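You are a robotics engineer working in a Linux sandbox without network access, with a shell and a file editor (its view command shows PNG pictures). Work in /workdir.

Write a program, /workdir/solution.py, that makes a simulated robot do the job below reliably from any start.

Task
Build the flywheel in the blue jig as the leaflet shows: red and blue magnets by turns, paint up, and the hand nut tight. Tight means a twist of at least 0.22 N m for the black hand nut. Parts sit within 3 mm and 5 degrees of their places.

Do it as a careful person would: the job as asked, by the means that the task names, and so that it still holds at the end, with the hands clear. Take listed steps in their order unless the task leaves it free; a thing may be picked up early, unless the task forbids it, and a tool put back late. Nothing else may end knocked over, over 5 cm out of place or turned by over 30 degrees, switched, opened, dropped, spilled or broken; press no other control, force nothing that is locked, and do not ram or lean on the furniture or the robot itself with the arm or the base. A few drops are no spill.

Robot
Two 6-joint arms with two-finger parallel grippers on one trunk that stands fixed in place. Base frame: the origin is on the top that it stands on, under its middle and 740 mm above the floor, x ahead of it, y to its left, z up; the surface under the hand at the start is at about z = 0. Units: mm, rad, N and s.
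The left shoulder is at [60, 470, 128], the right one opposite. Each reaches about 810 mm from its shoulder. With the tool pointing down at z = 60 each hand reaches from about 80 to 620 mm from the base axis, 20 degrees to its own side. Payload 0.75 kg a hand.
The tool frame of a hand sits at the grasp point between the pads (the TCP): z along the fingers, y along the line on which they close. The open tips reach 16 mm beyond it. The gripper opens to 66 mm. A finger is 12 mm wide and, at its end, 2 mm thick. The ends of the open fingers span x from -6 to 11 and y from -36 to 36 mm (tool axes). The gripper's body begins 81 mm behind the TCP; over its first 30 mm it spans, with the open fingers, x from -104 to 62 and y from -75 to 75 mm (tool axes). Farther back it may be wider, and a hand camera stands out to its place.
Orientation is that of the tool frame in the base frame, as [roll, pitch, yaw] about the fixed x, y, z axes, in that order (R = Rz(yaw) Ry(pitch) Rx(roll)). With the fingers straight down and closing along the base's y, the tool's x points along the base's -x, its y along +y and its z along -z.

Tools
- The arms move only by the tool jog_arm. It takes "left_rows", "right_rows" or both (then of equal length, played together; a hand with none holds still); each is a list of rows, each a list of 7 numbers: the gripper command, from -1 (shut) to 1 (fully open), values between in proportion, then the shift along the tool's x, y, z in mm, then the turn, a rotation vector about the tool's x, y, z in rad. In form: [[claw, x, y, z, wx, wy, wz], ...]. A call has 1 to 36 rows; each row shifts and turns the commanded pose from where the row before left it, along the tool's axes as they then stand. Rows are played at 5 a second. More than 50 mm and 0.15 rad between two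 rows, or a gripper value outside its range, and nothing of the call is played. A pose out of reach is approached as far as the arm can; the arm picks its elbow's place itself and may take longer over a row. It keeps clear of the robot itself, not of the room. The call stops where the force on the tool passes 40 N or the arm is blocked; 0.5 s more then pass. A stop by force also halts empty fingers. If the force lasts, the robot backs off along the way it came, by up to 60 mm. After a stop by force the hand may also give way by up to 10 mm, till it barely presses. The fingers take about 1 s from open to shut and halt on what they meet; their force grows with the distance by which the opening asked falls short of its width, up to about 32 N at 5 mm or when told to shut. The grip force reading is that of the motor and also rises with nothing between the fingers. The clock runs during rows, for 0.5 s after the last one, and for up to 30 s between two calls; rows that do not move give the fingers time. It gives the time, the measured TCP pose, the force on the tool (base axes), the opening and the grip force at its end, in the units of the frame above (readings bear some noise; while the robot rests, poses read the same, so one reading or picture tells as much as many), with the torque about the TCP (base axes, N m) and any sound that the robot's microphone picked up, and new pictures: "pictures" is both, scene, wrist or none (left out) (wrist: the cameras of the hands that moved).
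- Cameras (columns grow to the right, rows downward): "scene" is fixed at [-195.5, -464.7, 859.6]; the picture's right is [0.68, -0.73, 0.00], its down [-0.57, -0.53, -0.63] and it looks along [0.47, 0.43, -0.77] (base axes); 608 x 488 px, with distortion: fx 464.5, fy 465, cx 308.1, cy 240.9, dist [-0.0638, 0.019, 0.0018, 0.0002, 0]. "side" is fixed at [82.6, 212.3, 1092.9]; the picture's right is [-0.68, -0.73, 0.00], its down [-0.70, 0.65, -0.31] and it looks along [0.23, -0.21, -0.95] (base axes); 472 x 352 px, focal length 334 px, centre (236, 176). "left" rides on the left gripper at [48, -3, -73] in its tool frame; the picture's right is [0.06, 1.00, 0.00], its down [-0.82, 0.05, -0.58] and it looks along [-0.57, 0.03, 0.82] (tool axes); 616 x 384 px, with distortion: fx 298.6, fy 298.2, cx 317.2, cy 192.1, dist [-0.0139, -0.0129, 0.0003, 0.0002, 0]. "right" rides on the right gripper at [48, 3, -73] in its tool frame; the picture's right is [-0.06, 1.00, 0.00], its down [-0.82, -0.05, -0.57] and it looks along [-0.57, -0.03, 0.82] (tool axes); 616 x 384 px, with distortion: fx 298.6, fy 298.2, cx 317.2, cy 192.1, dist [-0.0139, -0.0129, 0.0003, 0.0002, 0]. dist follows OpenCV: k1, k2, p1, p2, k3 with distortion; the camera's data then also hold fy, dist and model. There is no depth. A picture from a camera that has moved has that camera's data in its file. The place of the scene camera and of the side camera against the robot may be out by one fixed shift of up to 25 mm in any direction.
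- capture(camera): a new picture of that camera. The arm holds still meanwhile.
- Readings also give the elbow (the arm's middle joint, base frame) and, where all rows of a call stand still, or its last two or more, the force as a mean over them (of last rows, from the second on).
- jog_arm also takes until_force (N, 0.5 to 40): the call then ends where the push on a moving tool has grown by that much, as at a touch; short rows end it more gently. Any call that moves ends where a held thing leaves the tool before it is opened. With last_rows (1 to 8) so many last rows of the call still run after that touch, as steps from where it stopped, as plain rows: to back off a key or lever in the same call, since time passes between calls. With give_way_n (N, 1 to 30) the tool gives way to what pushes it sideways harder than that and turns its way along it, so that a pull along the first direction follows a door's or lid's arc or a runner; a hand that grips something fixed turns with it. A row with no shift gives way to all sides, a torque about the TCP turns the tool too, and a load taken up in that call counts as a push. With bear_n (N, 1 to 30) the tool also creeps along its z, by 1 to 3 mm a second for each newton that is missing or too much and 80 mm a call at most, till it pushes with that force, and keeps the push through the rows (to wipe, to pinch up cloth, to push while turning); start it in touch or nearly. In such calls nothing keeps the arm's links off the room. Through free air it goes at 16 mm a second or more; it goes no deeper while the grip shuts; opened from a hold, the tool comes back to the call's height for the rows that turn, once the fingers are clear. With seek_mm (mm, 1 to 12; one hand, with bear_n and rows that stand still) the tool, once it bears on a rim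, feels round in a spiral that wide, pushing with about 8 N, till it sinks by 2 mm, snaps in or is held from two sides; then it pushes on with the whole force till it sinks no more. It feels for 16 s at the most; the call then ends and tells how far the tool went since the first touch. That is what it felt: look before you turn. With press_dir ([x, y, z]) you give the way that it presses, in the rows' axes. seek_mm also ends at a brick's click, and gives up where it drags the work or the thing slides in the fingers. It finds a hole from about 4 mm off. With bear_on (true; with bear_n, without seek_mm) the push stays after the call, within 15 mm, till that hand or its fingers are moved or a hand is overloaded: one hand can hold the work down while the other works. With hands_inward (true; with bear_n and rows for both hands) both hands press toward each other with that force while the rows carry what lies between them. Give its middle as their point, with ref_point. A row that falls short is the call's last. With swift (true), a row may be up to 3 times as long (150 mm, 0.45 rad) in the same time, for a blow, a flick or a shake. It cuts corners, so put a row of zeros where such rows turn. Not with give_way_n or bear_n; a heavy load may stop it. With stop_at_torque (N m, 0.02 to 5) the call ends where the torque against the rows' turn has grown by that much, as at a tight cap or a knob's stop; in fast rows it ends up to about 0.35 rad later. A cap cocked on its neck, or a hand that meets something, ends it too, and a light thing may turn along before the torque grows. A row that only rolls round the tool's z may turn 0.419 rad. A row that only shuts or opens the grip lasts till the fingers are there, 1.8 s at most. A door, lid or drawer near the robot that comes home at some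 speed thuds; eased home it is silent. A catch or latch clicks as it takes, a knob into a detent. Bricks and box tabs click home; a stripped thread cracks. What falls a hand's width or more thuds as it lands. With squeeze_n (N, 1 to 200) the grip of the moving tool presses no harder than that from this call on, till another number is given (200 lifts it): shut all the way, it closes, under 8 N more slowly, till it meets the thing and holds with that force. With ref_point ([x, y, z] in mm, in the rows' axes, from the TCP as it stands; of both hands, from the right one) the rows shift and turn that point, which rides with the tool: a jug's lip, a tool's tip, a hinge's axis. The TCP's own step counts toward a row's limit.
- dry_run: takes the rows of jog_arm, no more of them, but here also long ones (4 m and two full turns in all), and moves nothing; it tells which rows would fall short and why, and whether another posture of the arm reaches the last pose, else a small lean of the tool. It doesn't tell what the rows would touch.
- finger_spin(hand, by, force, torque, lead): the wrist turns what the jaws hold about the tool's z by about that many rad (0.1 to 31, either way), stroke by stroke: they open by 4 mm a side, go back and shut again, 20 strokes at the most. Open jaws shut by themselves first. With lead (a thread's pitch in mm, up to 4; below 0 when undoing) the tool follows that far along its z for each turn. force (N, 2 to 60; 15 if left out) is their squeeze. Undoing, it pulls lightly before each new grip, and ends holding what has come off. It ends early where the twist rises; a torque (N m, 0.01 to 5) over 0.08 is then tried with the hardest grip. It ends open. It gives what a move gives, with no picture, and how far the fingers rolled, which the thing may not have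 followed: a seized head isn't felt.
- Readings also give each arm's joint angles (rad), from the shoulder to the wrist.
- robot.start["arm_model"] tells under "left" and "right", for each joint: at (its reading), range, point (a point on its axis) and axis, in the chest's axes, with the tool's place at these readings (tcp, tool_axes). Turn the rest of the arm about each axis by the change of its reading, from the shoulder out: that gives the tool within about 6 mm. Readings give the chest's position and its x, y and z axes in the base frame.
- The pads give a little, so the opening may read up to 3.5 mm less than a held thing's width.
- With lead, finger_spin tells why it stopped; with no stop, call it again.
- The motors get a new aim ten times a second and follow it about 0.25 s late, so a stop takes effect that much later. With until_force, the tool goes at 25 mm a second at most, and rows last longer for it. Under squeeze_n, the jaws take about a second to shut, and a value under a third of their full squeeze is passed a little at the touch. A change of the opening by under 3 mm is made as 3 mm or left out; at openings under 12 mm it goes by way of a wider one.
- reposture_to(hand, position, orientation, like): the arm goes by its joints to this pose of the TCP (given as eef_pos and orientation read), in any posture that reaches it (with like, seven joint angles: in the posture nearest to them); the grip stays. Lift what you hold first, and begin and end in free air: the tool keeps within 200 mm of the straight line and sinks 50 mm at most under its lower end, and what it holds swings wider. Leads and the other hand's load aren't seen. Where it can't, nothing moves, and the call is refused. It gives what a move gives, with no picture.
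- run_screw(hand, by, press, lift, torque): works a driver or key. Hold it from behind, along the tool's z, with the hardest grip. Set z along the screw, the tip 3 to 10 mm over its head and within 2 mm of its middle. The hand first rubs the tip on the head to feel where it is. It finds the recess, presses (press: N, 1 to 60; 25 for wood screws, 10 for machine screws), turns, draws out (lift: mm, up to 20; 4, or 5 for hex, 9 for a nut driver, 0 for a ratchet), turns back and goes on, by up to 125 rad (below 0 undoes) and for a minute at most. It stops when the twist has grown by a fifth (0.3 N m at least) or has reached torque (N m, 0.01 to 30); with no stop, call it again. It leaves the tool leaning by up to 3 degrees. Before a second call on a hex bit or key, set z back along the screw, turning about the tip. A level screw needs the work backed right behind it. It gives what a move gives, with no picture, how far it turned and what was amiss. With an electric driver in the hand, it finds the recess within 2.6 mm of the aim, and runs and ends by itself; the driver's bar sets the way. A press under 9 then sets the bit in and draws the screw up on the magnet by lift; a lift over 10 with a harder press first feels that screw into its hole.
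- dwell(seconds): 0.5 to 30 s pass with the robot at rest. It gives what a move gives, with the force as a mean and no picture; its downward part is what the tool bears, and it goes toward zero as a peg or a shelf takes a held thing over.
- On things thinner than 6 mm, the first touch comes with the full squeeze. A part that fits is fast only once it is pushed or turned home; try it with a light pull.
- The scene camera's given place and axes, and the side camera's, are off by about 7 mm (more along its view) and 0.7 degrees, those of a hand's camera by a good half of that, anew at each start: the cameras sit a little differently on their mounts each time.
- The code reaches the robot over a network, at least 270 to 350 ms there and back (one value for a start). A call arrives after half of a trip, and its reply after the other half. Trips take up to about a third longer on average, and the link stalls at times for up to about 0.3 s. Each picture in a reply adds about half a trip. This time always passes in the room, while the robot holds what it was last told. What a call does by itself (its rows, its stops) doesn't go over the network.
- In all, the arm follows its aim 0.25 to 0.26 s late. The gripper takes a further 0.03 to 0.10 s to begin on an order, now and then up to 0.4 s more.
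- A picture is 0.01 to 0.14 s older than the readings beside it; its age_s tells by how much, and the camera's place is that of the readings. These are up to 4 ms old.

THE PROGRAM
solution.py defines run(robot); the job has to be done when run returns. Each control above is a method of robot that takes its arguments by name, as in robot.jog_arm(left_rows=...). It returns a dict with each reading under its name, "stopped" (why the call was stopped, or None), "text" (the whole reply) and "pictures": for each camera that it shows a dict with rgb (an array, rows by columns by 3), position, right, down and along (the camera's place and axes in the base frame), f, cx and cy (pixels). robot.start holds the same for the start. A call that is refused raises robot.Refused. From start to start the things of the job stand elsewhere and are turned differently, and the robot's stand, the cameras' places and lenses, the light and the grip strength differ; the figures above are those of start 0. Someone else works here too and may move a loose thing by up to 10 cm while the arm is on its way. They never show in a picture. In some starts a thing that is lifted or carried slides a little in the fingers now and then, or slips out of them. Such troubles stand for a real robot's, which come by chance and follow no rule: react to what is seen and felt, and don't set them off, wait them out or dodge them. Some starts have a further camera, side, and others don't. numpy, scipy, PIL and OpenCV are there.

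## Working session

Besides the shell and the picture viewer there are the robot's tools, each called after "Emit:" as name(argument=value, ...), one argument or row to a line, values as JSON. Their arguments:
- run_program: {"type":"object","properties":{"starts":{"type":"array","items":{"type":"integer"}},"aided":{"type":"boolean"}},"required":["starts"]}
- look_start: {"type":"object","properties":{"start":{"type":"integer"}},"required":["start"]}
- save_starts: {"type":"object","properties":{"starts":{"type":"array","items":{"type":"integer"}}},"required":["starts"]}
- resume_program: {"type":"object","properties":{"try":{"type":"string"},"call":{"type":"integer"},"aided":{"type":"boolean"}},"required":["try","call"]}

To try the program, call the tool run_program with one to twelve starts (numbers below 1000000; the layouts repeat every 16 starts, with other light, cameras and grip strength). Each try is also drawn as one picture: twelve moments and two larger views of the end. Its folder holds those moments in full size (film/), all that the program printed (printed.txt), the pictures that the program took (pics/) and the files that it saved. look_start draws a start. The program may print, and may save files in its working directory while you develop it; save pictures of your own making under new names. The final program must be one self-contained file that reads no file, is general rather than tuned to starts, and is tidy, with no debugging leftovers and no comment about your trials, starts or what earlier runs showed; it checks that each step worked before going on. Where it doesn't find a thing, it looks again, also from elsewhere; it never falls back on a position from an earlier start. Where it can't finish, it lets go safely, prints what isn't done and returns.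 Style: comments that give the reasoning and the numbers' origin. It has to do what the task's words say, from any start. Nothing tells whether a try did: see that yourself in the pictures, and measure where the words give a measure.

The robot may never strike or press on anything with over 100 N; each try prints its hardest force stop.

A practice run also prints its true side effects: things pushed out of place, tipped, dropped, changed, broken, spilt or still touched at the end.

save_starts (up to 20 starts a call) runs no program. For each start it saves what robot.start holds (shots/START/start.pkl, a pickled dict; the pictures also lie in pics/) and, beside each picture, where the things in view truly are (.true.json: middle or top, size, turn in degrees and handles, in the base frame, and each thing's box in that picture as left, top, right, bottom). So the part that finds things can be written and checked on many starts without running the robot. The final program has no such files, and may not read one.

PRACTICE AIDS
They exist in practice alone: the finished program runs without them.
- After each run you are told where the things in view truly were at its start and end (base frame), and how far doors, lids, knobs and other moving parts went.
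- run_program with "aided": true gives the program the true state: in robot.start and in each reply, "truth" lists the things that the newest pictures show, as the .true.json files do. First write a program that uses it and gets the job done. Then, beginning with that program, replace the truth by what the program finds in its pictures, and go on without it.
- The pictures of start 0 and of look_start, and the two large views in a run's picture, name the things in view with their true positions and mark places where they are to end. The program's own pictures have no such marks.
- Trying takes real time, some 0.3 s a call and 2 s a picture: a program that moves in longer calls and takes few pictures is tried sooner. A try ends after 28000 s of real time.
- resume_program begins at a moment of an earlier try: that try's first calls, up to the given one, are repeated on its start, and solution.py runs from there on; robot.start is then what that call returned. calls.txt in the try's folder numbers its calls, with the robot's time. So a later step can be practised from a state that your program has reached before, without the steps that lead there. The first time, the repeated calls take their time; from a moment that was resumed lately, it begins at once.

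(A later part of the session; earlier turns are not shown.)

```bash
cd /workdir; cat src/c_vision.py src/d_calibration.py
```

```text
# ------------------------------------------------------------------ vision

DIRECTIONS = 8
# Hue (degrees: middle, half width), least saturation, and brightness (least, most) relative to the table.
COLOURS = {"red": (0, 11, .5, .15, 9), "orange": (22, 11, .6, .2, 9), "brass": (47, 14, .35, .2, 9),
           "green": (140, 30, .3, .12, 9), "blue": (218, 22, .27, .14, 9),
           "cream": (58, 25, .1, .6, 1.5), "black": (0, 360, -1, -1, .33), "grey": (0, 360, -1, .08, .72)}
# How far (px) from the model an edge is looked for, round by round.
FINE, COARSE = (2.5, 2, 1.5, 1.2, 1, .8, .8), (6, 5, 4, 3, 2.5, 2, 1.5, 1.2, 1, .8, .8)


def sample(image, uv):
    """The image's values at pixel positions of any shape, interpolated; 0 outside it."""
    flat = uv.reshape(-1, 2).astype(np.float32)
    rows = np.vstack([flat, np.zeros((256 - len(flat) % 256, 2), np.float32)]).reshape(-1, 256, 2)
    values = cv2.remap(image, rows, None, cv2.INTER_LINEAR).reshape(rows.shape[0] * 256, -1)
    return values[:len(flat)].reshape(uv.shape[:-1] + image.shape[2:])


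def step_up(value, at, width):
    return np.clip((value - at) / width + .5, 0, 1)


class Picture:
    """One picture with its lens, and what is worked out from it. `pose` is the camera's, and
    `free` marks the pixels that the fingers don't cover."""

    def __init__(self, data):
        self.rgb = data["rgb"]
        self.focal = np.array([data["f"], data.get("fy", data["f"])], float)
        self.centre = np.array([data["cx"], data["cy"]], float)
        self.lens = np.array(data.get("dist", np.zeros(5)), float)
        self.pose = shift(*data["position"])
        self.pose[:3, :3] = Rotation.from_matrix(np.array([data["right"], data["down"], data["along"]]).T).as_matrix()
        self.free = np.ones(self.rgb.shape[:2], np.uint8)
        self.maps = {}

    def forget(self):
        """Drops what is quickly worked out again, to save memory."""
        self.maps = {}
        for name in ("gradients", "hsv"):
            self.__dict__.pop(name, None)

    def pixels(self, points):
        """Where points given in the camera's frame show."""
        x = points[..., :2] / np.maximum(points[..., 2:], 1)
        r2, k = np.minimum((x * x).sum(-1, keepdims=True), 2.5), self.lens
        x = x * (1 + k[0] * r2 + k[1] * r2 * r2) + 2 * x[..., :1] * x[..., 1:] * k[[2, 3]] + (r2 + 2 * x * x) * k[[3, 2]]
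        return x * self.focal + self.centre

    def project(self, points):
        return self.pixels(apply(inverse(self.pose), points))

    def rays(self, uv):
        """Lines of sight in the camera's frame, scaled to depth 1."""
        x = ((np.asarray(uv, float) - self.centre) / self.focal).reshape(-1, 1, 2)
        x = cv2.undistortPoints(x, np.eye(3), self.lens).reshape(np.shape(uv))
        return np.concatenate([x, np.ones(x.shape[:-1] + (1,))], -1)

    def ground(self, uv, z):
        """Where the lines of sight through these pixels meet the height z."""
        rays = self.rays(uv) @ self.pose[:3, :3].T
        return self.pose[:3, 3] + rays * (z - self.pose[2, 3]) / np.minimum(rays[..., 2:], -1e-3)

    def inside(self, uv, border=3):
        return ((uv > border) & (uv < np.array(self.rgb.shape[1::-1]) - 1 - border)).all(-1)

    def sees(self, points):
        uv = self.project(points)
        return self.inside(uv) & (sample(self.free, uv) > 0)

    def cover(self, corners, mask=None, grow=2):
        """Clears the mask (by default `free`) over the convex body with these corners, given in the camera's frame."""
        corners = corners[corners[:, 2] > 8]
        if len(corners) > 2:
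            hull = cv2.convexHull(np.clip(self.pixels(corners), -5e3, 5e3).round().astype(np.int32))
            cv2.fillConvexPoly(self.free if mask is None else mask, hull, 0)
            cv2.polylines(self.free if mask is None else mask, [hull], True, 0, 2 * grow + 1)

    @cached_property
    def gradients(self):
        """Colour gradients (x, y) at a fine and a coarse scale. Shadows and stains are as steep
        at both, true edges only at the fine one."""
        image = self.rgb.astype(np.float32)
        blurred = [cv2.GaussianBlur(image, (0, 0), sigma) for sigma in (.6, 2.5)]
        return [[cv2.Sobel(b, -1, dx, 1 - dx, scale=1 / 8) for dx in (1, 0)] for b in blurred]

    @cached_property
    def faintest(self):
        """The gradient that counts as half an edge: a little over the grain of this camera."""
        grain = np.median(abs(self.gradients[0][0][::4, ::4] - self.gradients[1][0][::4, ::4]))
        return max(.7, 2.2 * grain)

    @cached_property
    def edge_maps(self):
        """For each direction of the normal, how surely (0 to 255) a sharp edge runs within a pixel."""
        strengths = []
        x, y = np.meshgrid(np.arange(-3., 4), np.arange(-3., 4))
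        mean = np.full((1, 3), 1 / 3)
        for a in np.arange(DIRECTIONS) * np.pi / DIRECTIONS:
            c, s = np.cos(a), np.sin(a)
            along = np.exp(-(x * c + y * s) ** 2 / .4 - (y * c - x * s) ** 2 / 4).astype(np.float32)
            fine, coarse = (cv2.addWeighted(gx, c, gy, s, 0) for gx, gy in self.gradients)
            fine = cv2.filter2D(fine, -1, along / along.sum())
            strengths.append([cv2.sqrt(cv2.transform(g * g, mean)) for g in (fine, coarse)])
        strongest = np.max([fine for fine, _ in strengths], 0) + 1e-3
        maps = []
        for fine, coarse in strengths:
            sharp = np.maximum(fine - coarse, 0) ** 2
            aligned = np.square(np.square(np.square(fine / strongest)))
            sure = 255 * aligned * sharp / (sharp + self.faintest ** 2)
            maps.append(cv2.GaussianBlur(cv2.dilate(sure, np.ones((3, 3))) * .6 + sure * .4, (0, 0), .6).astype(np.uint8))
        return np.array(maps)

    @cached_property
    def hsv(self):
        """Hue, saturation and brightness, with the table (the common pale colour) taken as white."""
        some = self.rgb[::6, ::6][self.free[::6, ::6] > 0].astype(np.float32)
        level = some.max(1)
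        pale = some[(some.min(1) > .7 * level) & (level >= np.median(level))]
        white = np.median(pale, 0) if len(pale) > 30 else np.full(3, 170)
        return cv2.cvtColor(cv2.blur(self.rgb, (3, 3)).astype(np.float32) / white.astype(np.float32), cv2.COLOR_RGB2HSV)

    def colour(self, name):
        """How surely (0 to 255) each pixel has that colour."""
        if name not in self.maps:
            middle, half, least, darkest, brightest = COLOURS[name]
            hue, saturation, value = cv2.split(self.hsv)
            sure = (step_up(-abs(wrapped(hue - middle, 360)), -half, 8) * step_up(saturation, least, .15)
                    * step_up(value, darkest, .08) * step_up(-value, -brightest, .15))
            if least < 0:  # the neutral tones; the colour of very dark pixels is mostly grain
                sure *= step_up(-saturation * value, -.13, .08)
            self.maps[name] = (255 * sure).astype(np.uint8)
        return self.maps[name]


class Sighting:
    """A rigid group of shapes in one picture.

    `camera` is the camera's pose in the frame in which poses are given (the table's, or the tool's
    for a held part). `members` are (shape, pose in the group) and `screens` (shape, pose) are things
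    that may hide them. For a held part the fingers are among the screens, as some of it is in front."""

    def __init__(self, picture, camera, members, screens=(), held=False):
        self.picture, self.to_camera, self.eye = picture, inverse(camera), camera[:3, 3]
        self.members = [(members, np.eye(4))] if isinstance(members, Shape) else members
        self.screens, self.held = screens, held
        self.middle = apply(self.members[0][1], self.members[0][0].middle)
        self.radius = self.members[0][0].radius

    def unhidden(self, pose, points):
        """Which of these points of the group show."""
        world = apply(pose, points)
        shown = np.ones(len(points), bool)
        for shape, place in [(s, pose @ p) for s, p in self.members] + list(self.screens):
            back = inverse(place)
            shown &= ~shape.hides(apply(back, world), apply(back, self.eye))
        return shown

    def edges(self, pose):
        eye = apply(inverse(pose), self.eye)
        edges = np.vstack([carried(p, s.outline(apply(inverse(p), eye))) for s, p in self.members])
        end_on = abs((unit(eye - edges[:, :3]) * edges[:, 3:]).sum(1)) > .97
        return edges[self.unhidden(pose, edges[:, :3]) & ~end_on]

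    def spots(self, pose):
        found = []
        for shape, place in self.members:
            for colour, points in shape.spots.items():
                points = apply(place, points)
                found.append((colour, points[self.unhidden(pose, points)]))
        return found

    def drawn(self, pose, edges):
        """Pixel positions and normals of edges."""
        M = self.to_camera @ pose
        uv = self.picture.pixels(apply(M, edges[:, :3]))
        along = unit(self.picture.pixels(apply(M, edges[:, :3] + .1 * edges[:, 3:])) - uv)
        return uv, along[:, ::-1] * (-1, 1)

    def usable(self, uv):
        return self.picture.inside(uv) & (self.held | (sample(self.picture.free, uv) > 0))

    def slide(self, pose, reach):
        """Slides the group's image by up to `reach` mm. Returns the best likeness (0 to 1) and the pose for it."""
        picture, M = self.picture, self.to_camera @ pose
        middle = apply(M, self.middle)
        r = int(np.clip(reach * picture.focal[0] / max(middle[2], 30), 1, 90))
        stride = 1 + r // 24
        uv, normals = self.drawn(pose, self.edges(pose))
        bins = np.round(np.arctan2(normals[:, 1], normals[:, 0]) * DIRECTIONS / np.pi).astype(int) % DIRECTIONS
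        edge_terms = [(picture.edge_maps[k], uv[bins == k]) for k in range(DIRECTIONS)]
        colour_terms = [(picture.colour(c), picture.pixels(apply(M, p))) for c, p in self.spots(pose)]
        likeness = self.mean_of(edge_terms, r, stride)
        if colour_terms:
            likeness = likeness * (.25 + .75 * self.mean_of(colour_terms, r, stride))
        row, column = np.unravel_index(likeness.argmax(), likeness.shape)
        ray = picture.rays(picture.pixels(middle) + stride * np.array([column, row]) - r)
        # A held part keeps its distance from the camera, a resting one its height.
        level = UP if self.held else self.to_camera[:3, 2]
        move = ray * (middle @ level) / (ray @ level + 1e-9) - middle
        return likeness.max(), shift(*self.to_camera[:3, :3].T @ move) @ pose

    def mean_of(self, terms, r, stride):
        """For each shift, the mean of the maps under their points. A point that can't be seen counts
        as a little against, so that a mere corner that happens to fit doesn't win."""
        height, width = self.picture.free.shape
        steps = np.arange(-r, r + 1, stride)
        (total, seen), count = np.zeros((2, len(steps), len(steps))), 0
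        for image, uv in terms:
            count += len(uv)
            if len(uv):
                u, v = (np.clip(uv[:, i], -999, 1999).round().astype(int)[:, None] + steps for i in (0, 1))
                ok = ((v >= 2) & (v < height - 2))[:, :, None] & ((u >= 2) & (u < width - 2))[:, None, :]
                index = np.clip(v, 0, height - 1)[:, :, None] * width + np.clip(u, 0, width - 1)[:, None, :]
                if not self.held:
                    ok &= self.picture.free.take(index) > 0
                total += (image.take(index) * ok).sum(0) / 255
                seen += ok.sum(0)
        return total / (.75 * seen + .25 * count + 1)

    def search(self, poses, reach, keep=1):
        """The likeliest of the poses, each slid into place, as (likeness, pose), best first.
        The look of a thing changes as it slides, so the better ones are drawn anew and slid again."""
        found = sorted((self.slide(pose, reach) for pose in poses), key=lambda f: -f[0])
        if reach > 4:
            found = sorted((self.slide(pose, 3) for _, pose in found[:max(keep, 8)]), key=lambda f: -f[0])
        return found[:keep]

    def match(self, uv, normals, tolerance):
        """For each model point, the way along its normal to the likeliest edge, and its weight (0 to 1)."""
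        steps = np.arange(-1, 1.01, 1 / round(5 * max(tolerance, 1))) * 2.5 * max(tolerance, 1)
        at = uv[:, None] + normals[:, None] * steps[:, None]
        along = normals[:, None, ::-1] * (-1.2, 1.2)

        def slope(gradient, points):
            return sample(gradient[0], points) * normals[:, None, :1] + sample(gradient[1], points) * normals[:, None, 1:]

        fine = norm(sum(slope(self.picture.gradients[0], at + k * along) for k in (-1, 0, 1))) / 3 ** 1.5
        coarse = norm(slope(self.picture.gradients[1], at)) / 3 ** .5
        before, peak, after = fine[:, :-2], fine[:, 1:-1], fine[:, 2:]
        between = np.clip(.5 * (before - after) / np.minimum(before - 2 * peak + after, -1e-6), -1, 1)
        offsets = steps[1:-1] + between * (steps[1] - steps[0])
        sharp = np.maximum(peak - coarse[:, 1:-1], 0) ** 2
        weights = ((peak >= before) & (peak > after)) * np.exp(-.5 * (offsets / tolerance) ** 2)
        weights *= sharp / (sharp + (1.5 * self.picture.faintest) ** 2)
        best = np.arange(len(uv)), weights.argmax(1)
        return offsets[best], weights[best]

    def refine(self, pose, sigma, prior=None, tolerances=FINE):
        """Fits the edges, starting at `pose`, while `sigma` holds the group near `prior`."""
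        prior = pose if prior is None else prior
        fit, edges = Fit(pose), None
        for i, tolerance in enumerate(tolerances):
            if i % 3 == 0:
                edges = self.edges(pose)
                shown = len(edges)
                edges = edges[self.usable(self.drawn(pose, edges)[0])]
            if len(edges) < 8:
                return Fit(pose)
            uv, normals = self.drawn(pose, edges)
            offsets, weights = self.match(uv, normals, tolerance)
            points = apply(pose, edges[:, :3])
            moved = self.picture.pixels(apply(self.to_camera, points + .01 * np.eye(3)[:, None]))
            by_shift = ((moved - uv) * normals).sum(-1).T / .01
            J = np.c_[by_shift, np.cross(points - apply(pose, self.middle), by_shift)]
            # Neighbouring points share their errors, so each counts as good to no better than the tolerance.
            weighted = J.T * weights / tolerance ** 2
            information, pull = weighted @ J, weighted @ offsets
            step = np.linalg.solve(information + np.diag(sigma ** -2.),
                                   pull + difference(pose, prior, self.middle) / sigma ** 2)
            pose = nudged(pose, step, self.middle)
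            fit = Fit(pose, weights.mean(), len(edges) / shown, information, pull - information @ step)
        return fit

    def best(self, poses, reach, sigma, keep=3):
        """The fit that the picture supports best, from the likeliest of these poses."""
        fits = [self.refine(pose, sigma, tolerances=COARSE[3:]) for _, pose in self.search(poses, reach, keep)]
        fit = max(fits, key=lambda f: f.support)
        fit.likeness = self.slide(fit.pose, .1)[0]
        return fit


class Fit:
    """A fitted pose; the share of the edges in view that were found (`support`), and the share of the
    edges that were in view (`seen`). `information` and `pull` keep what the picture alone says."""

    def __init__(self, pose, support=0., seen=0., information=None, pull=None):
        self.pose, self.support, self.seen = pose, support, seen
        self.information, self.pull, self.likeness = information, pull, 0.


# ------------------------------------------------------------- calibration

class Calibration:
    """The arms' true geometry and the places of the fixed things, from all fits so far.

    Each arm has an offset in every joint, a sag in the three that bear weight, a nudge of its
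    camera and a shift of its base. Each fixed thing has x, y and a turn."""

    OFFSETS, SAGS, CAMERA, BASE, SIZE = slice(0, 6), slice(6, 9), slice(9, 15), slice(15, 18), 18
    SAGGING = [1, 2, 4]
    # How large these may be: the tool is a few degrees off, mostly in the wrist; sags are per N m.
    SPREAD = np.r_[.015, .01, .012, .045, .03, .045, .0015, .004, .008, np.full(3, 5), np.full(3, .4 * DEG), 4, 4, 1]
    # What the model leaves unexplained in the place of a camera.
    LEFTOVER = spread(.5, .5, .15, .15)

    def __init__(self, mounts):
        self.nominal = mounts
        self.first = {hand: i * self.SIZE for i, hand in enumerate(mounts)}
        self.values, self.spreads = np.zeros(2 * self.SIZE), np.tile(self.SPREAD, 2)
        self.means = self.values.copy()
        self.covariance = np.diag(self.spreads ** 2)
        self.records = []

    def arm(self, hand):
        return self.values[self.first[hand]:][:self.SIZE]

    def mount(self, hand):
        return nudged(self.nominal[hand], self.arm(hand)[self.CAMERA])

    def errors(self, hand, q):
        """True less read joint angles."""
        errors = np.zeros(q.shape) + self.arm(hand)[self.OFFSETS]
        errors[..., self.SAGGING] += self.arm(hand)[self.SAGS] * weight_torques(hand, q)[..., self.SAGGING]
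        return errors

    def frames(self, hand, q):
        return shift(*self.arm(hand)[self.BASE]) @ joint_frames(hand, q + self.errors(hand, q))

    def tool(self, hand, q):
        """Where the tool truly is when the joints read q."""
        return self.frames(hand, q)[..., 5, :, :]

    def joints(self, hand, tool):
        """What the joints read when the tool truly is there."""
        q = solve_joints(hand, shift(*-self.arm(hand)[self.BASE]) @ tool)
        return q - self.errors(hand, q - self.errors(hand, q))

    def add_place(self, name, pose):
        self.first[name] = len(self.values)
        guess = [pose[0, 3], pose[1, 3], heading(pose)]
        self.values, self.means = np.r_[self.values, guess], np.r_[self.means, guess]
        self.spreads = np.r_[self.spreads, 25, 25, 3 * DEG]
        self.covariance = block_diag(self.covariance, np.diag(self.spreads[-3:] ** 2))

    def fix(self, name):
        """Keeps a thing where it now is, so that later fits can't shift the frame that all else is noted in."""
        i = self.first[name] + np.arange(3)
        self.means[i], self.spreads[i] = self.values[i], (.01, .01, 1e-4)
        self.solve()

    def place(self, name):
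        x, y, turn = self.values[self.first[name]:][:3]
        return shift(x, y) @ rot(2, turn)

    def add_fingers(self, hand, sighting, fit):
        """The fingers show where the camera sits on the tool. Their model is good to about 0.2 mm."""
        self.record(hand, None, sighting, fit, np.eye(4), np.diag(spread(.2, .2, .3, .3) ** 2))

    def add(self, hand, q, sighting, fit, truth):
        """`truth` is the name of a fixed thing, or the pose of a loose one of which only
        the height and the lean are known."""
        lever, ray = np.eye(6), apply(fit.pose, sighting.middle) - sighting.eye
        lever[:3, 3:] = np.cross(ray, np.eye(3))
        noise = lever @ np.diag(self.LEFTOVER ** 2) @ lever.T
        # Blur and shade make a thing look some 0.4 px larger or smaller, and so nearer or farther.
        noise[:3, :3] += np.outer(ray, ray) * (.4 * norm(ray) / sighting.picture.focal[0] / sighting.radius) ** 2
        if not isinstance(truth, str):
            noise += np.diag(spread(100, .2, .1, 60) ** 2)
        self.record(hand, q, sighting, fit, truth, noise)

    def record(self, hand, q, sighting, fit, truth, noise):
        softened = np.linalg.inv(np.eye(6) + fit.information @ noise)
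        information = softened @ fit.information
        aim = np.linalg.solve(information + 1e-6 * np.eye(6), softened @ fit.pull)
        self.records.append((hand, q, sighting.to_camera @ fit.pose, sighting.middle, truth, information, aim))

    def effects(self, hand, q, point, name=None):
        """The camera's pose, and how each value moves something seen at `point` (in the camera's
        frame) against the fixed thing of that name. With q None, all is in the tool's frame."""
        effects = np.zeros((len(self.values), 6))
        J, frames = effects[self.first[hand]:][:self.SIZE], None if q is None else self.frames(hand, q)
        tool = np.eye(4) if q is None else frames[5]
        camera = tool @ self.mount(hand)
        point, axes = apply(camera, point), tool[:3, :3].T
        J[self.CAMERA] = np.block([[axes, np.zeros((3, 3))], [np.cross(axes, point - camera[:3, 3]), axes]])
        if q is not None:
            axes = joint_axes(frames)
            J[self.OFFSETS] = np.c_[np.cross(axes, point - frames[:, :3, 3]), axes]
            J[self.SAGS] = J[self.SAGGING] * weight_torques(hand, q)[self.SAGGING, None]
            J[self.BASE, :3] = np.eye(3)
        if name:
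            effects[self.first[name] + np.arange(3), [0, 1, 5]] = -1
        return camera, effects.T

    def solve(self, rounds=1):
        """Gauss-Newton steps in which records that disagree with the rest count for less."""
        for _ in range(rounds):
            H = np.diag(self.spreads ** -2.)
            g = H @ (self.means - self.values)
            for hand, q, seen, middle, truth, information, aim in self.records:
                name = truth if isinstance(truth, str) else None
                camera, J = self.effects(hand, q, apply(seen, middle), name)
                miss = difference(camera @ seen, self.place(name) if name else truth, middle) - aim
                doubt = J @ self.covariance @ J.T
                surprise = miss @ np.linalg.solve(np.eye(6) + information @ doubt, information @ miss)
                weighted = J.T @ information / (1 + surprise / 20)
                H += weighted @ J
                g += weighted @ miss
            self.covariance = np.linalg.inv(H)
            self.values = self.values + self.covariance @ g

    def doubt(self, hand, q, point, name=None):
        """Standard deviations of the pose of something seen at `point` in the camera's frame."""
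        J = self.effects(hand, q, point, name)[1]
        return np.sqrt(np.diag(J @ self.covariance @ J.T))
```

```bash
cd /workdir; cat src/e_arms.py src/f_parts.py
```

```text
# -------------------------------------------------------------------- arms

class Trouble(Exception):
    """Something didn't work out, and may be tried again."""


class Defeat(Exception):
    """There is nothing left to try."""


def read_pose(reply, hand):
    pose = shift(*reply[hand + "_eef_pos"])
    pose[:3, :3] = Rotation.from_euler("xyz", reply[hand + "_orientation"]).as_matrix()
    return pose


class Arm:
    """One arm's readings and commands.

    Each joint is a spring with friction. It sags under the weight on it, and it trails its command by a
    play against the way that it moves, so the commands lead by both. Rows are steps from a commanded pose
    that the robot doesn't tell; a Kalman filter keeps track of it by where the moves end."""

    # Fitted to several hundred moves with and without a load; in rad, or in rad per N m.
    PLAY, PLAY_RATE, DROOP, GIVE, SCATTER = 1e-3 * np.array([
        [2.4, 2.5, 0, 2.5, 4.5, 2.6],  # half the play ...
        [0, 1.4, 1.6, 0, 0, 0],  # ... and how it grows with the torque
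        [0, 2.4, 1.8, 0, 0, 0],  # sag under the arm's own weight, which the robot mostly makes up for
        [17, 4.3, 4, 25, 18, 80],  # sag under a load
        [.8, 1.5, 2.5, .8, 1.8, 1.2]])  # what is left unexplained after a slow move
    SMALLEST = 5e-4  # a joint that is this near its goal (rad) is better left alone
    # A row's limits are 50 mm and 0.15 rad.
    ROW_SHIFT, ROW_TURN = 48, .145

    def __init__(self, hand, reply):
        self.hand, self.asked, self.load = hand, FULL_OPENING, []
        self.read(reply)
        self.start_anew()

    def read(self, reply):
        self.q = solve_joints(self.hand, read_pose(reply, self.hand))
        self.opening = reply[self.hand + "_grip_width"]

    def yielding(self, q):
        """Each joint's sag and half its play."""
        own, load = weight_torques(self.hand, q), weight_torques(self.hand, q, self.load)
        return self.DROOP * own + self.GIVE * load, self.PLAY + self.PLAY_RATE * abs(own + load)

    def start_anew(self):
        """At the start and after a stop, all that is known is that each joint rests within its play."""
        sag, play = self.yielding(self.q)
        J = jacobian(self.hand, self.q) * (play + 2e-3)
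        self.sent, self.doubt = forward(self.hand, self.q - sag), J @ J.T

    def timed(self, path, pace):
        """The path's joints row by row, at up to `pace` mm a row. The arm slows for corners, which it
        would else cut, and comes to rest gently so that it doesn't run on."""
        poses = forward(self.hand, path)
        steps = difference(poses[:-1], poses[1:])
        # Turns of the tool and of the arm's heavy joints count as lengths, too.
        lengths = np.max([norm(steps[:, :3]), 340 * norm(steps[:, 3:]), 250 * abs(np.diff(path, axis=0))[:, :3].max(1)], 0)
        way, moving = np.r_[0, np.cumsum(lengths)], norm(steps[:, :3]) > .05
        directions = unit(steps[moving, :3])
        corners = way[:-1][moving][1:][(directions[1:] * directions[:-1]).sum(1) < .7]
        along = np.linspace(0, way[-1] + 1e-6, 200)
        squares = [25 + 30 * along, 4 + 10 * along[::-1], *(64 + 30 * abs(along - corner) for corner in corners)]
        times = np.cumsum(along[1] / np.minimum(np.sqrt(np.min(squares, 0)), pace))
        at = np.interp(np.linspace(times[0], times[-1], int(times[-1]) + 2), times, along)
        return np.array([np.interp(at, way, joint) for joint in path.T]).T

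    def steps(self, path, pace):
        """The rows' shifts and turns that take the joints' readings along the path. The first row only takes
        up the play. A joint that needn't move is held in the middle of its play, where it exerts no force."""
        targets = self.timed(np.vstack([self.q, path]), pace)
        away = abs(targets - self.q) > self.SMALLEST
        targets = np.where(away.any(0), targets, self.q)
        self.before, self.way = self.q, np.sign(targets - self.q)[away.argmax(0), range(6)]
        commands = [solve_joints(self.hand, self.sent)]
        for before, target, sag, play in zip([self.q, *targets], targets, *self.yielding(targets)):
            self.way = np.clip(self.way + (target - before) / self.SMALLEST, -1, 1)
            command = target - sag + self.way * play
            command[2] = max(command[2], ELBOW_OFFSET + .05)
            step = difference(*forward(self.hand, np.array([commands[-1], command])))
            pieces = int(1.05 * max(norm(step[:3]) / self.ROW_SHIFT, norm(step[3:]) / self.ROW_TURN)) + 1
            commands += list(np.linspace(commands[-1], command, pieces + 1)[1:])
        poses = np.vstack([[self.sent], forward(self.hand, np.array(commands[1:]))])
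        self.goal = targets[-1]  #DEV
        # A turn that the command is out by becomes a shift over the way, and the model errs anew in a new posture.
        lever, J = np.eye(6), jacobian(self.hand, targets[-1]) * self.SCATTER
        lever[:3, 3:] = np.cross(poses[-1, :3, 3] - poses[0, :3, 3], np.eye(3))
        self.doubt = lever @ self.doubt @ lever.T + J @ J.T * min(.1 + 2 * abs(targets - self.q).max(), 1)
        self.sent = poses[-1]
        return difference(np.eye(4), inverse(poses[:-1]) @ poses[1:])

    def learn(self, pace):
        """Takes in where a move ended that touched nothing. Only a joint at the end of its play tells
        anything, and after a fast move it may have run on."""
        moved = self.q - self.before
        way = np.where(self.way == 0, np.sign(moved) * (abs(moved) > 2 * self.SMALLEST), self.way)
        sag, play = self.yielding(self.q)
        scatter = self.SCATTER * (1 + pace / 40) + .03 * (1 - abs(way))
        H = np.linalg.inv(jacobian(self.hand, self.q))
        gain = self.doubt @ H.T @ np.linalg.inv(H @ self.doubt @ H.T + np.diag(scatter ** 2))
        self.sent = nudged(self.sent, gain @ (self.q - sag + way * play - solve_joints(self.hand, self.sent)))
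        self.doubt = self.doubt - gain @ H @ self.doubt


class View:
    """A hand camera's picture with the readings that go with it."""

    def __init__(self, calibration, arm, data):
        self.calibration, self.hand, self.q, self.opening = calibration, arm.hand, arm.q, arm.opening
        self.data, self.picture = data, Picture(data)
        self.mount = calibration.mount(self.hand)
        for corners in finger_hulls(self.opening):
            self.picture.cover(apply(inverse(self.mount), corners))
        self.update()

    def update(self):
        """Places the camera by the calibration as it now stands."""
        self.tool = self.calibration.tool(self.hand, self.q)
        self.picture.pose = self.tool @ self.calibration.mount(self.hand)
        return self

    def sighting(self, members, screens=()):
        return Sighting(self.picture, self.picture.pose, members, screens)

    def in_hand(self, shape, screens):
        screens = [(finger_shape(self.opening), np.eye(4))] + [(s, inverse(self.tool) @ pose) for s, pose in screens]
        return Sighting(self.picture, self.mount, shape, screens, held=True)

    def share(self, shape, pose):
        """How much of the shape's edges would lie in the free part of the picture."""
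        return self.picture.sees(apply(pose, shape.edges[:, :3])).mean()

    def doubt(self, point, name=None):
        """How far off the calibration may put a thing seen at this point."""
        return self.calibration.doubt(self.hand, self.q, apply(inverse(self.picture.pose), point), name)


class Rig:
    """The robot, moved in true poses."""

    def __init__(self, robot):
        self.robot, start = robot, robot.start
        self.arms = {hand: Arm(hand, start) for hand in SIDE}
        self.calibration = Calibration({hand: inverse(read_pose(start, hand)) @ Picture(start["pictures"][hand]).pose
                                        for hand in SIDE})
        self.view = None

    def place_camera(self, hand, data):
        """Finds where the camera sits from the open fingers in its picture; it is most off along its view."""
        mount = self.calibration.nominal[hand]
        sighting = Sighting(Picture(data), mount, finger_shape(self.arms[hand].opening), held=True)
        found = sighting.search([shift(*mount[:3, 2] * k) for k in range(-24, 25, 2)], 14, keep=3)
        fit = max((sighting.refine(pose, spread(6, 6, .5, .5), np.eye(4), COARSE[2:]) for _, pose in found),
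                  key=lambda f: f.support)
        if fit.support > .8:
            self.calibration.add_fingers(hand, sighting, fit)
            self.calibration.solve(3)
        return fit.support > .8

    def tool(self, hand):
        return self.calibration.tool(hand, self.arms[hand].q)

    def take_in(self, hand, reply):
        for arm in self.arms.values():
            arm.read(reply)
        if hand in (reply.get("pictures") or {}):
            if self.view:
                self.view.picture.forget()
            self.view = View(self.calibration, self.arms[hand], reply["pictures"][hand])

    def rows(self, hand, steps):
        """These steps as rows, with the grip as last asked for."""
        grip = np.clip(2 * self.arms[hand].asked / FULL_OPENING - 1, -1, 1)
        return np.c_[np.full(len(steps), grip), steps].tolist()

    def send(self, hand, rows, look=False):
        """Plays the rows."""
        for first in range(0, len(rows), 36):
            shown = {"pictures": "wrist"} if look and first + 36 >= len(rows) else {}
            try:
                reply = self.robot.jog_arm(**{hand + "_rows": rows[first:first + 36]}, **shown)
            except self.robot.Refused as refusal:
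                self.arms[hand].start_anew()
                raise Trouble(f"a move was refused: {refusal}") from None
            self.take_in(hand, reply)
            if reply["stopped"]:
                self.arms[hand].start_anew()
                raise Trouble(f"the arm stopped: {reply['stopped']}")

    def follow(self, hand, path, pace, opening=None, look=False, touching=False):
        """Moves along a path of joint readings. `touching`: the hand or its load may meet something."""
        arm = self.arms[hand]
        arm.asked = arm.asked if opening is None else opening
        # The arm follows 0.25 s late and a picture is up to 0.14 s old, so give both a row to come to rest.
        rows = self.rows(hand, np.vstack([arm.steps(path, pace), np.zeros((int(look), 6))]))
        self.send(hand, rows, look)
        log("    move", len(rows), "miss", pose_text(difference(forward(hand, arm.goal), forward(hand, arm.q))), "dq", ((arm.q - arm.goal) * 1e3).round(1), "way", arm.way.round(1), "w", arm.opening, level=2)  #DEV
        if not touching:
            arm.learn(pace)

    def straight(self, hand, poses, pace, **options):
        """Moves the tool in straight lines through these poses."""
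        poses = [self.tool(hand), *np.reshape(poses, (-1, 4, 4))]
        tools = [nudged(a, difference(a, b) * k / 6) for a, b in zip(poses, poses[1:]) for k in range(1, 7)]
        path = self.calibration.joints(hand, np.array(tools))
        if joint_margin(path[-1]) < -.05 or abs(np.diff(path, axis=0)).max() > 1:
            raise Trouble("a pose is out of reach")
        self.follow(hand, path, pace, **options)

    def grip(self, hand, opening, look=False, relax=False):
        """Moves the fingers alone and returns the opening that they come to. With `relax` the arm first
        stops bearing and pushing, so that it doesn't spring away when they open."""
        arm, rows = self.arms[hand], []
        if relax:
            arm.load = []
            rows = self.rows(hand, arm.steps(arm.q, 1))
        arm.asked = opening
        self.send(hand, rows + self.rows(hand, np.zeros((1, 6))), look)
        return arm.opening

    def look(self, hand):
        self.grip(hand, self.arms[hand].asked, look=True)
        return self.view

    def spin(self, hand, **options):
        reply = self.robot.finger_spin(hand=hand, **options)
        self.take_in(hand, reply)
        self.arms[hand].start_anew()
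        self.arms[hand].asked = self.arms[hand].opening
        return reply


# ------------------------------------------------------------------- parts

def turns(n, period=2 * np.pi):
    return rot(2, np.arange(n) * period / n)


@dataclass
class Hold:
    """A way to grip: the point between the pads and the closing line's azimuths, in the part's frame;
    the width there, and how far below that point the tips reach."""
    point: tuple
    width: float
    dip: float
    azimuths: tuple = (0, 180)
    round_axis: bool = False  # the point goes round with the azimuth
    seats: bool = True  # the part can be set in with this hold
    cost: float = 0.
    spins: bool = False  # the part has to sit on the tool's own axis


@dataclass(eq=False)
class Kind:
    """A sort of part. The heights are those over its seat."""
    name: str
    shape: Shape
    tint: str  # the colour to search for, if it has one
    symmetry: int  # how many turns make it look and fit the same
    holds: list
    mass: float  # kg, from the arm's sag
    hover: float  # the part and the fingers are clear of everything
    entry: float  # it meets its tight fit
    drop: float = 0.  # it is let go
    tumbled: tuple = ()  # the ways it can lie, other than upright
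    mark: np.ndarray = None  # the few edges that tell its sixths of a turn apart

    def looks(self, step, attitude=None):
        """Poses about the vertical through its middle that cover the ways it can look, `step` mm apart at its rim."""
        symmetry = self.symmetry if attitude is None else 1
        count = 1 if symmetry == ROUND else int(np.clip(2 * np.pi / symmetry * self.shape.radius / step, 3, 72))
        attitude = np.eye(4) if attitude is None else attitude
        lowest = apply(attitude, self.shape.corners)[:, 2].min()
        return turns(count, 2 * np.pi / symmetry) @ shift(*-apply(attitude, self.shape.middle)[:2], -lowest) @ attitude

    def turned(self, sighting, pose):
        """The pose turned by the sixths that put the part's mark where the picture shows it."""
        if self.mark is None:
            return pose
        sighting = copy(sighting)
        sighting.members = [(self.shape.marked(self.mark), np.eye(4))]
        log("     marks", np.array([sighting.slide(p, .1)[0] for p in pose @ turns(6)]), level=2)  #DEV
        return max(pose @ turns(6), key=lambda turned: sighting.slide(turned, .1)[0])


ROUND, ALL_ROUND, NOTCHES = 24, range(0, 360, 15), range(30, 360, 60)


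def wall_holds(radius, z, width, dip, azimuths=ALL_ROUND):
    """Holds on a ring's wall, with the camera on either side."""
    return [Hold((radius * s, 0, z), width, dip, tuple(a + 90 - 90 * s for a in azimuths), round_axis=True) for s in (1, -1)]


def magnet_kind(colour):
    # The outer finger can't enter the cup, so a magnet is held by its top and falls the last half of its height.
    return Kind(colour + " magnet", magnet_shape(colour), colour, 1,
                [Hold((0, 0, 20.5), 6.2, 3.5), Hold((.3, 0, 14), 32.7, 5, (90, 270), seats=False, cost=1)],
                mass=.03, hover=42, entry=28.5, drop=13, tumbled=tuple(rot(1, np.array([90, -90, 180]) * DEG)))


KINDS = {kind.name: kind for kind in (
    Kind("cup", CUP, "brass", 2, wall_holds(53.85, 17, 3.3, 7), mass=.57, hover=66, entry=5, mark=PIN_HOLES),
    Kind("cage", CAGE, "green", 8, wall_holds(43.6, 22, 2, 3.5, range(0, 360, 45)), mass=.02, hover=45, entry=30, drop=5),
    Kind("bar", BAR, "orange", 2, [Hold((x, 0, 7), 24, 4, (90, 270), cost=abs(x) / 15) for x in (0, -20, 20)],
         mass=.08, hover=36, entry=23.5),
    magnet_kind("red"), magnet_kind("blue"),
    Kind("hub", HUB, "grey", 1, [Hold((0, 0, 16), 31, 6, ALL_ROUND)], mass=.22, hover=60, entry=23, mark=KEYWAY),
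    Kind("nut", NUT, "black", 6, [Hold((0, 0, 17), 34.5, 8, NOTCHES, spins=True), Hold((0, 0, 17), 34.5, 7, NOTCHES, seats=False)],
         mass=.03, hover=25, entry=11.5, drop=10),
    Kind("liner", LINER, None, ROUND, wall_holds(43.75, 15.2, 7.4, 2.5), mass=.02, hover=32, entry=14.5, drop=4),
    Kind("rivet", RIVET, None, ROUND, [Hold((0, 0, 19.3), 11, 4.5, ALL_ROUND)], mass=.01, hover=34, entry=17, drop=4,
         tumbled=tuple(rot(1, np.array([80, 180]) * DEG))))}


@dataclass(eq=False)
class Part:
    """`pose` is in the base frame for a loose part, in the jig's for a seated one, and in the tool's for a held one."""
    kind: Kind
    pose: np.ndarray
    likeness: float = 1.
    tries: int = 0
    hold: Hold = None  # while it is held
    seat: np.ndarray = None  # where the leaflet has it, once it is set in
    checked: bool = False  # it has been seen to sit there

    def middle(self):
        return apply(self.pose, self.kind.shape.middle)

    def corners(self):
        return apply(self.pose, self.kind.shape.corners)


@dataclass
class Step:
    """A step of the leaflet: a kind of part, its seats in the jig's frame, and the part that guides them."""
    name: str
    seats: np.ndarray
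    guide: str = None


POCKETS = turns(8) @ shift(POCKET_RADIUS, 0, DISC_TOP + 5.5)
STEPS = [
    Step("cup", shift(z=[DISC_TOP])),
    Step("hub", shift(z=[DISC_TOP + 4])),
    # Opposite holes come first, as two rivets then line up the rest.
    Step("rivet", rot(2, np.array([90, 270, 30, 210, 150, 330]) * DEG) @ shift(27, 0, DISC_TOP - 8), "hub"),
    Step("cage", shift(z=[DISC_TOP + 4]), "cup"),
    Step("red magnet", POCKETS[0::2], "cage"),
    Step("blue magnet", POCKETS[1::2], "cage"),
    Step("liner", shift(z=[DISC_TOP + 15.5]), "cage"),
    Step("bar", shift(z=[DISC_TOP + 31.5]) @ rot(2, 90 * DEG)),
    Step("nut", shift(z=[DISC_TOP + 43.5]))]
```

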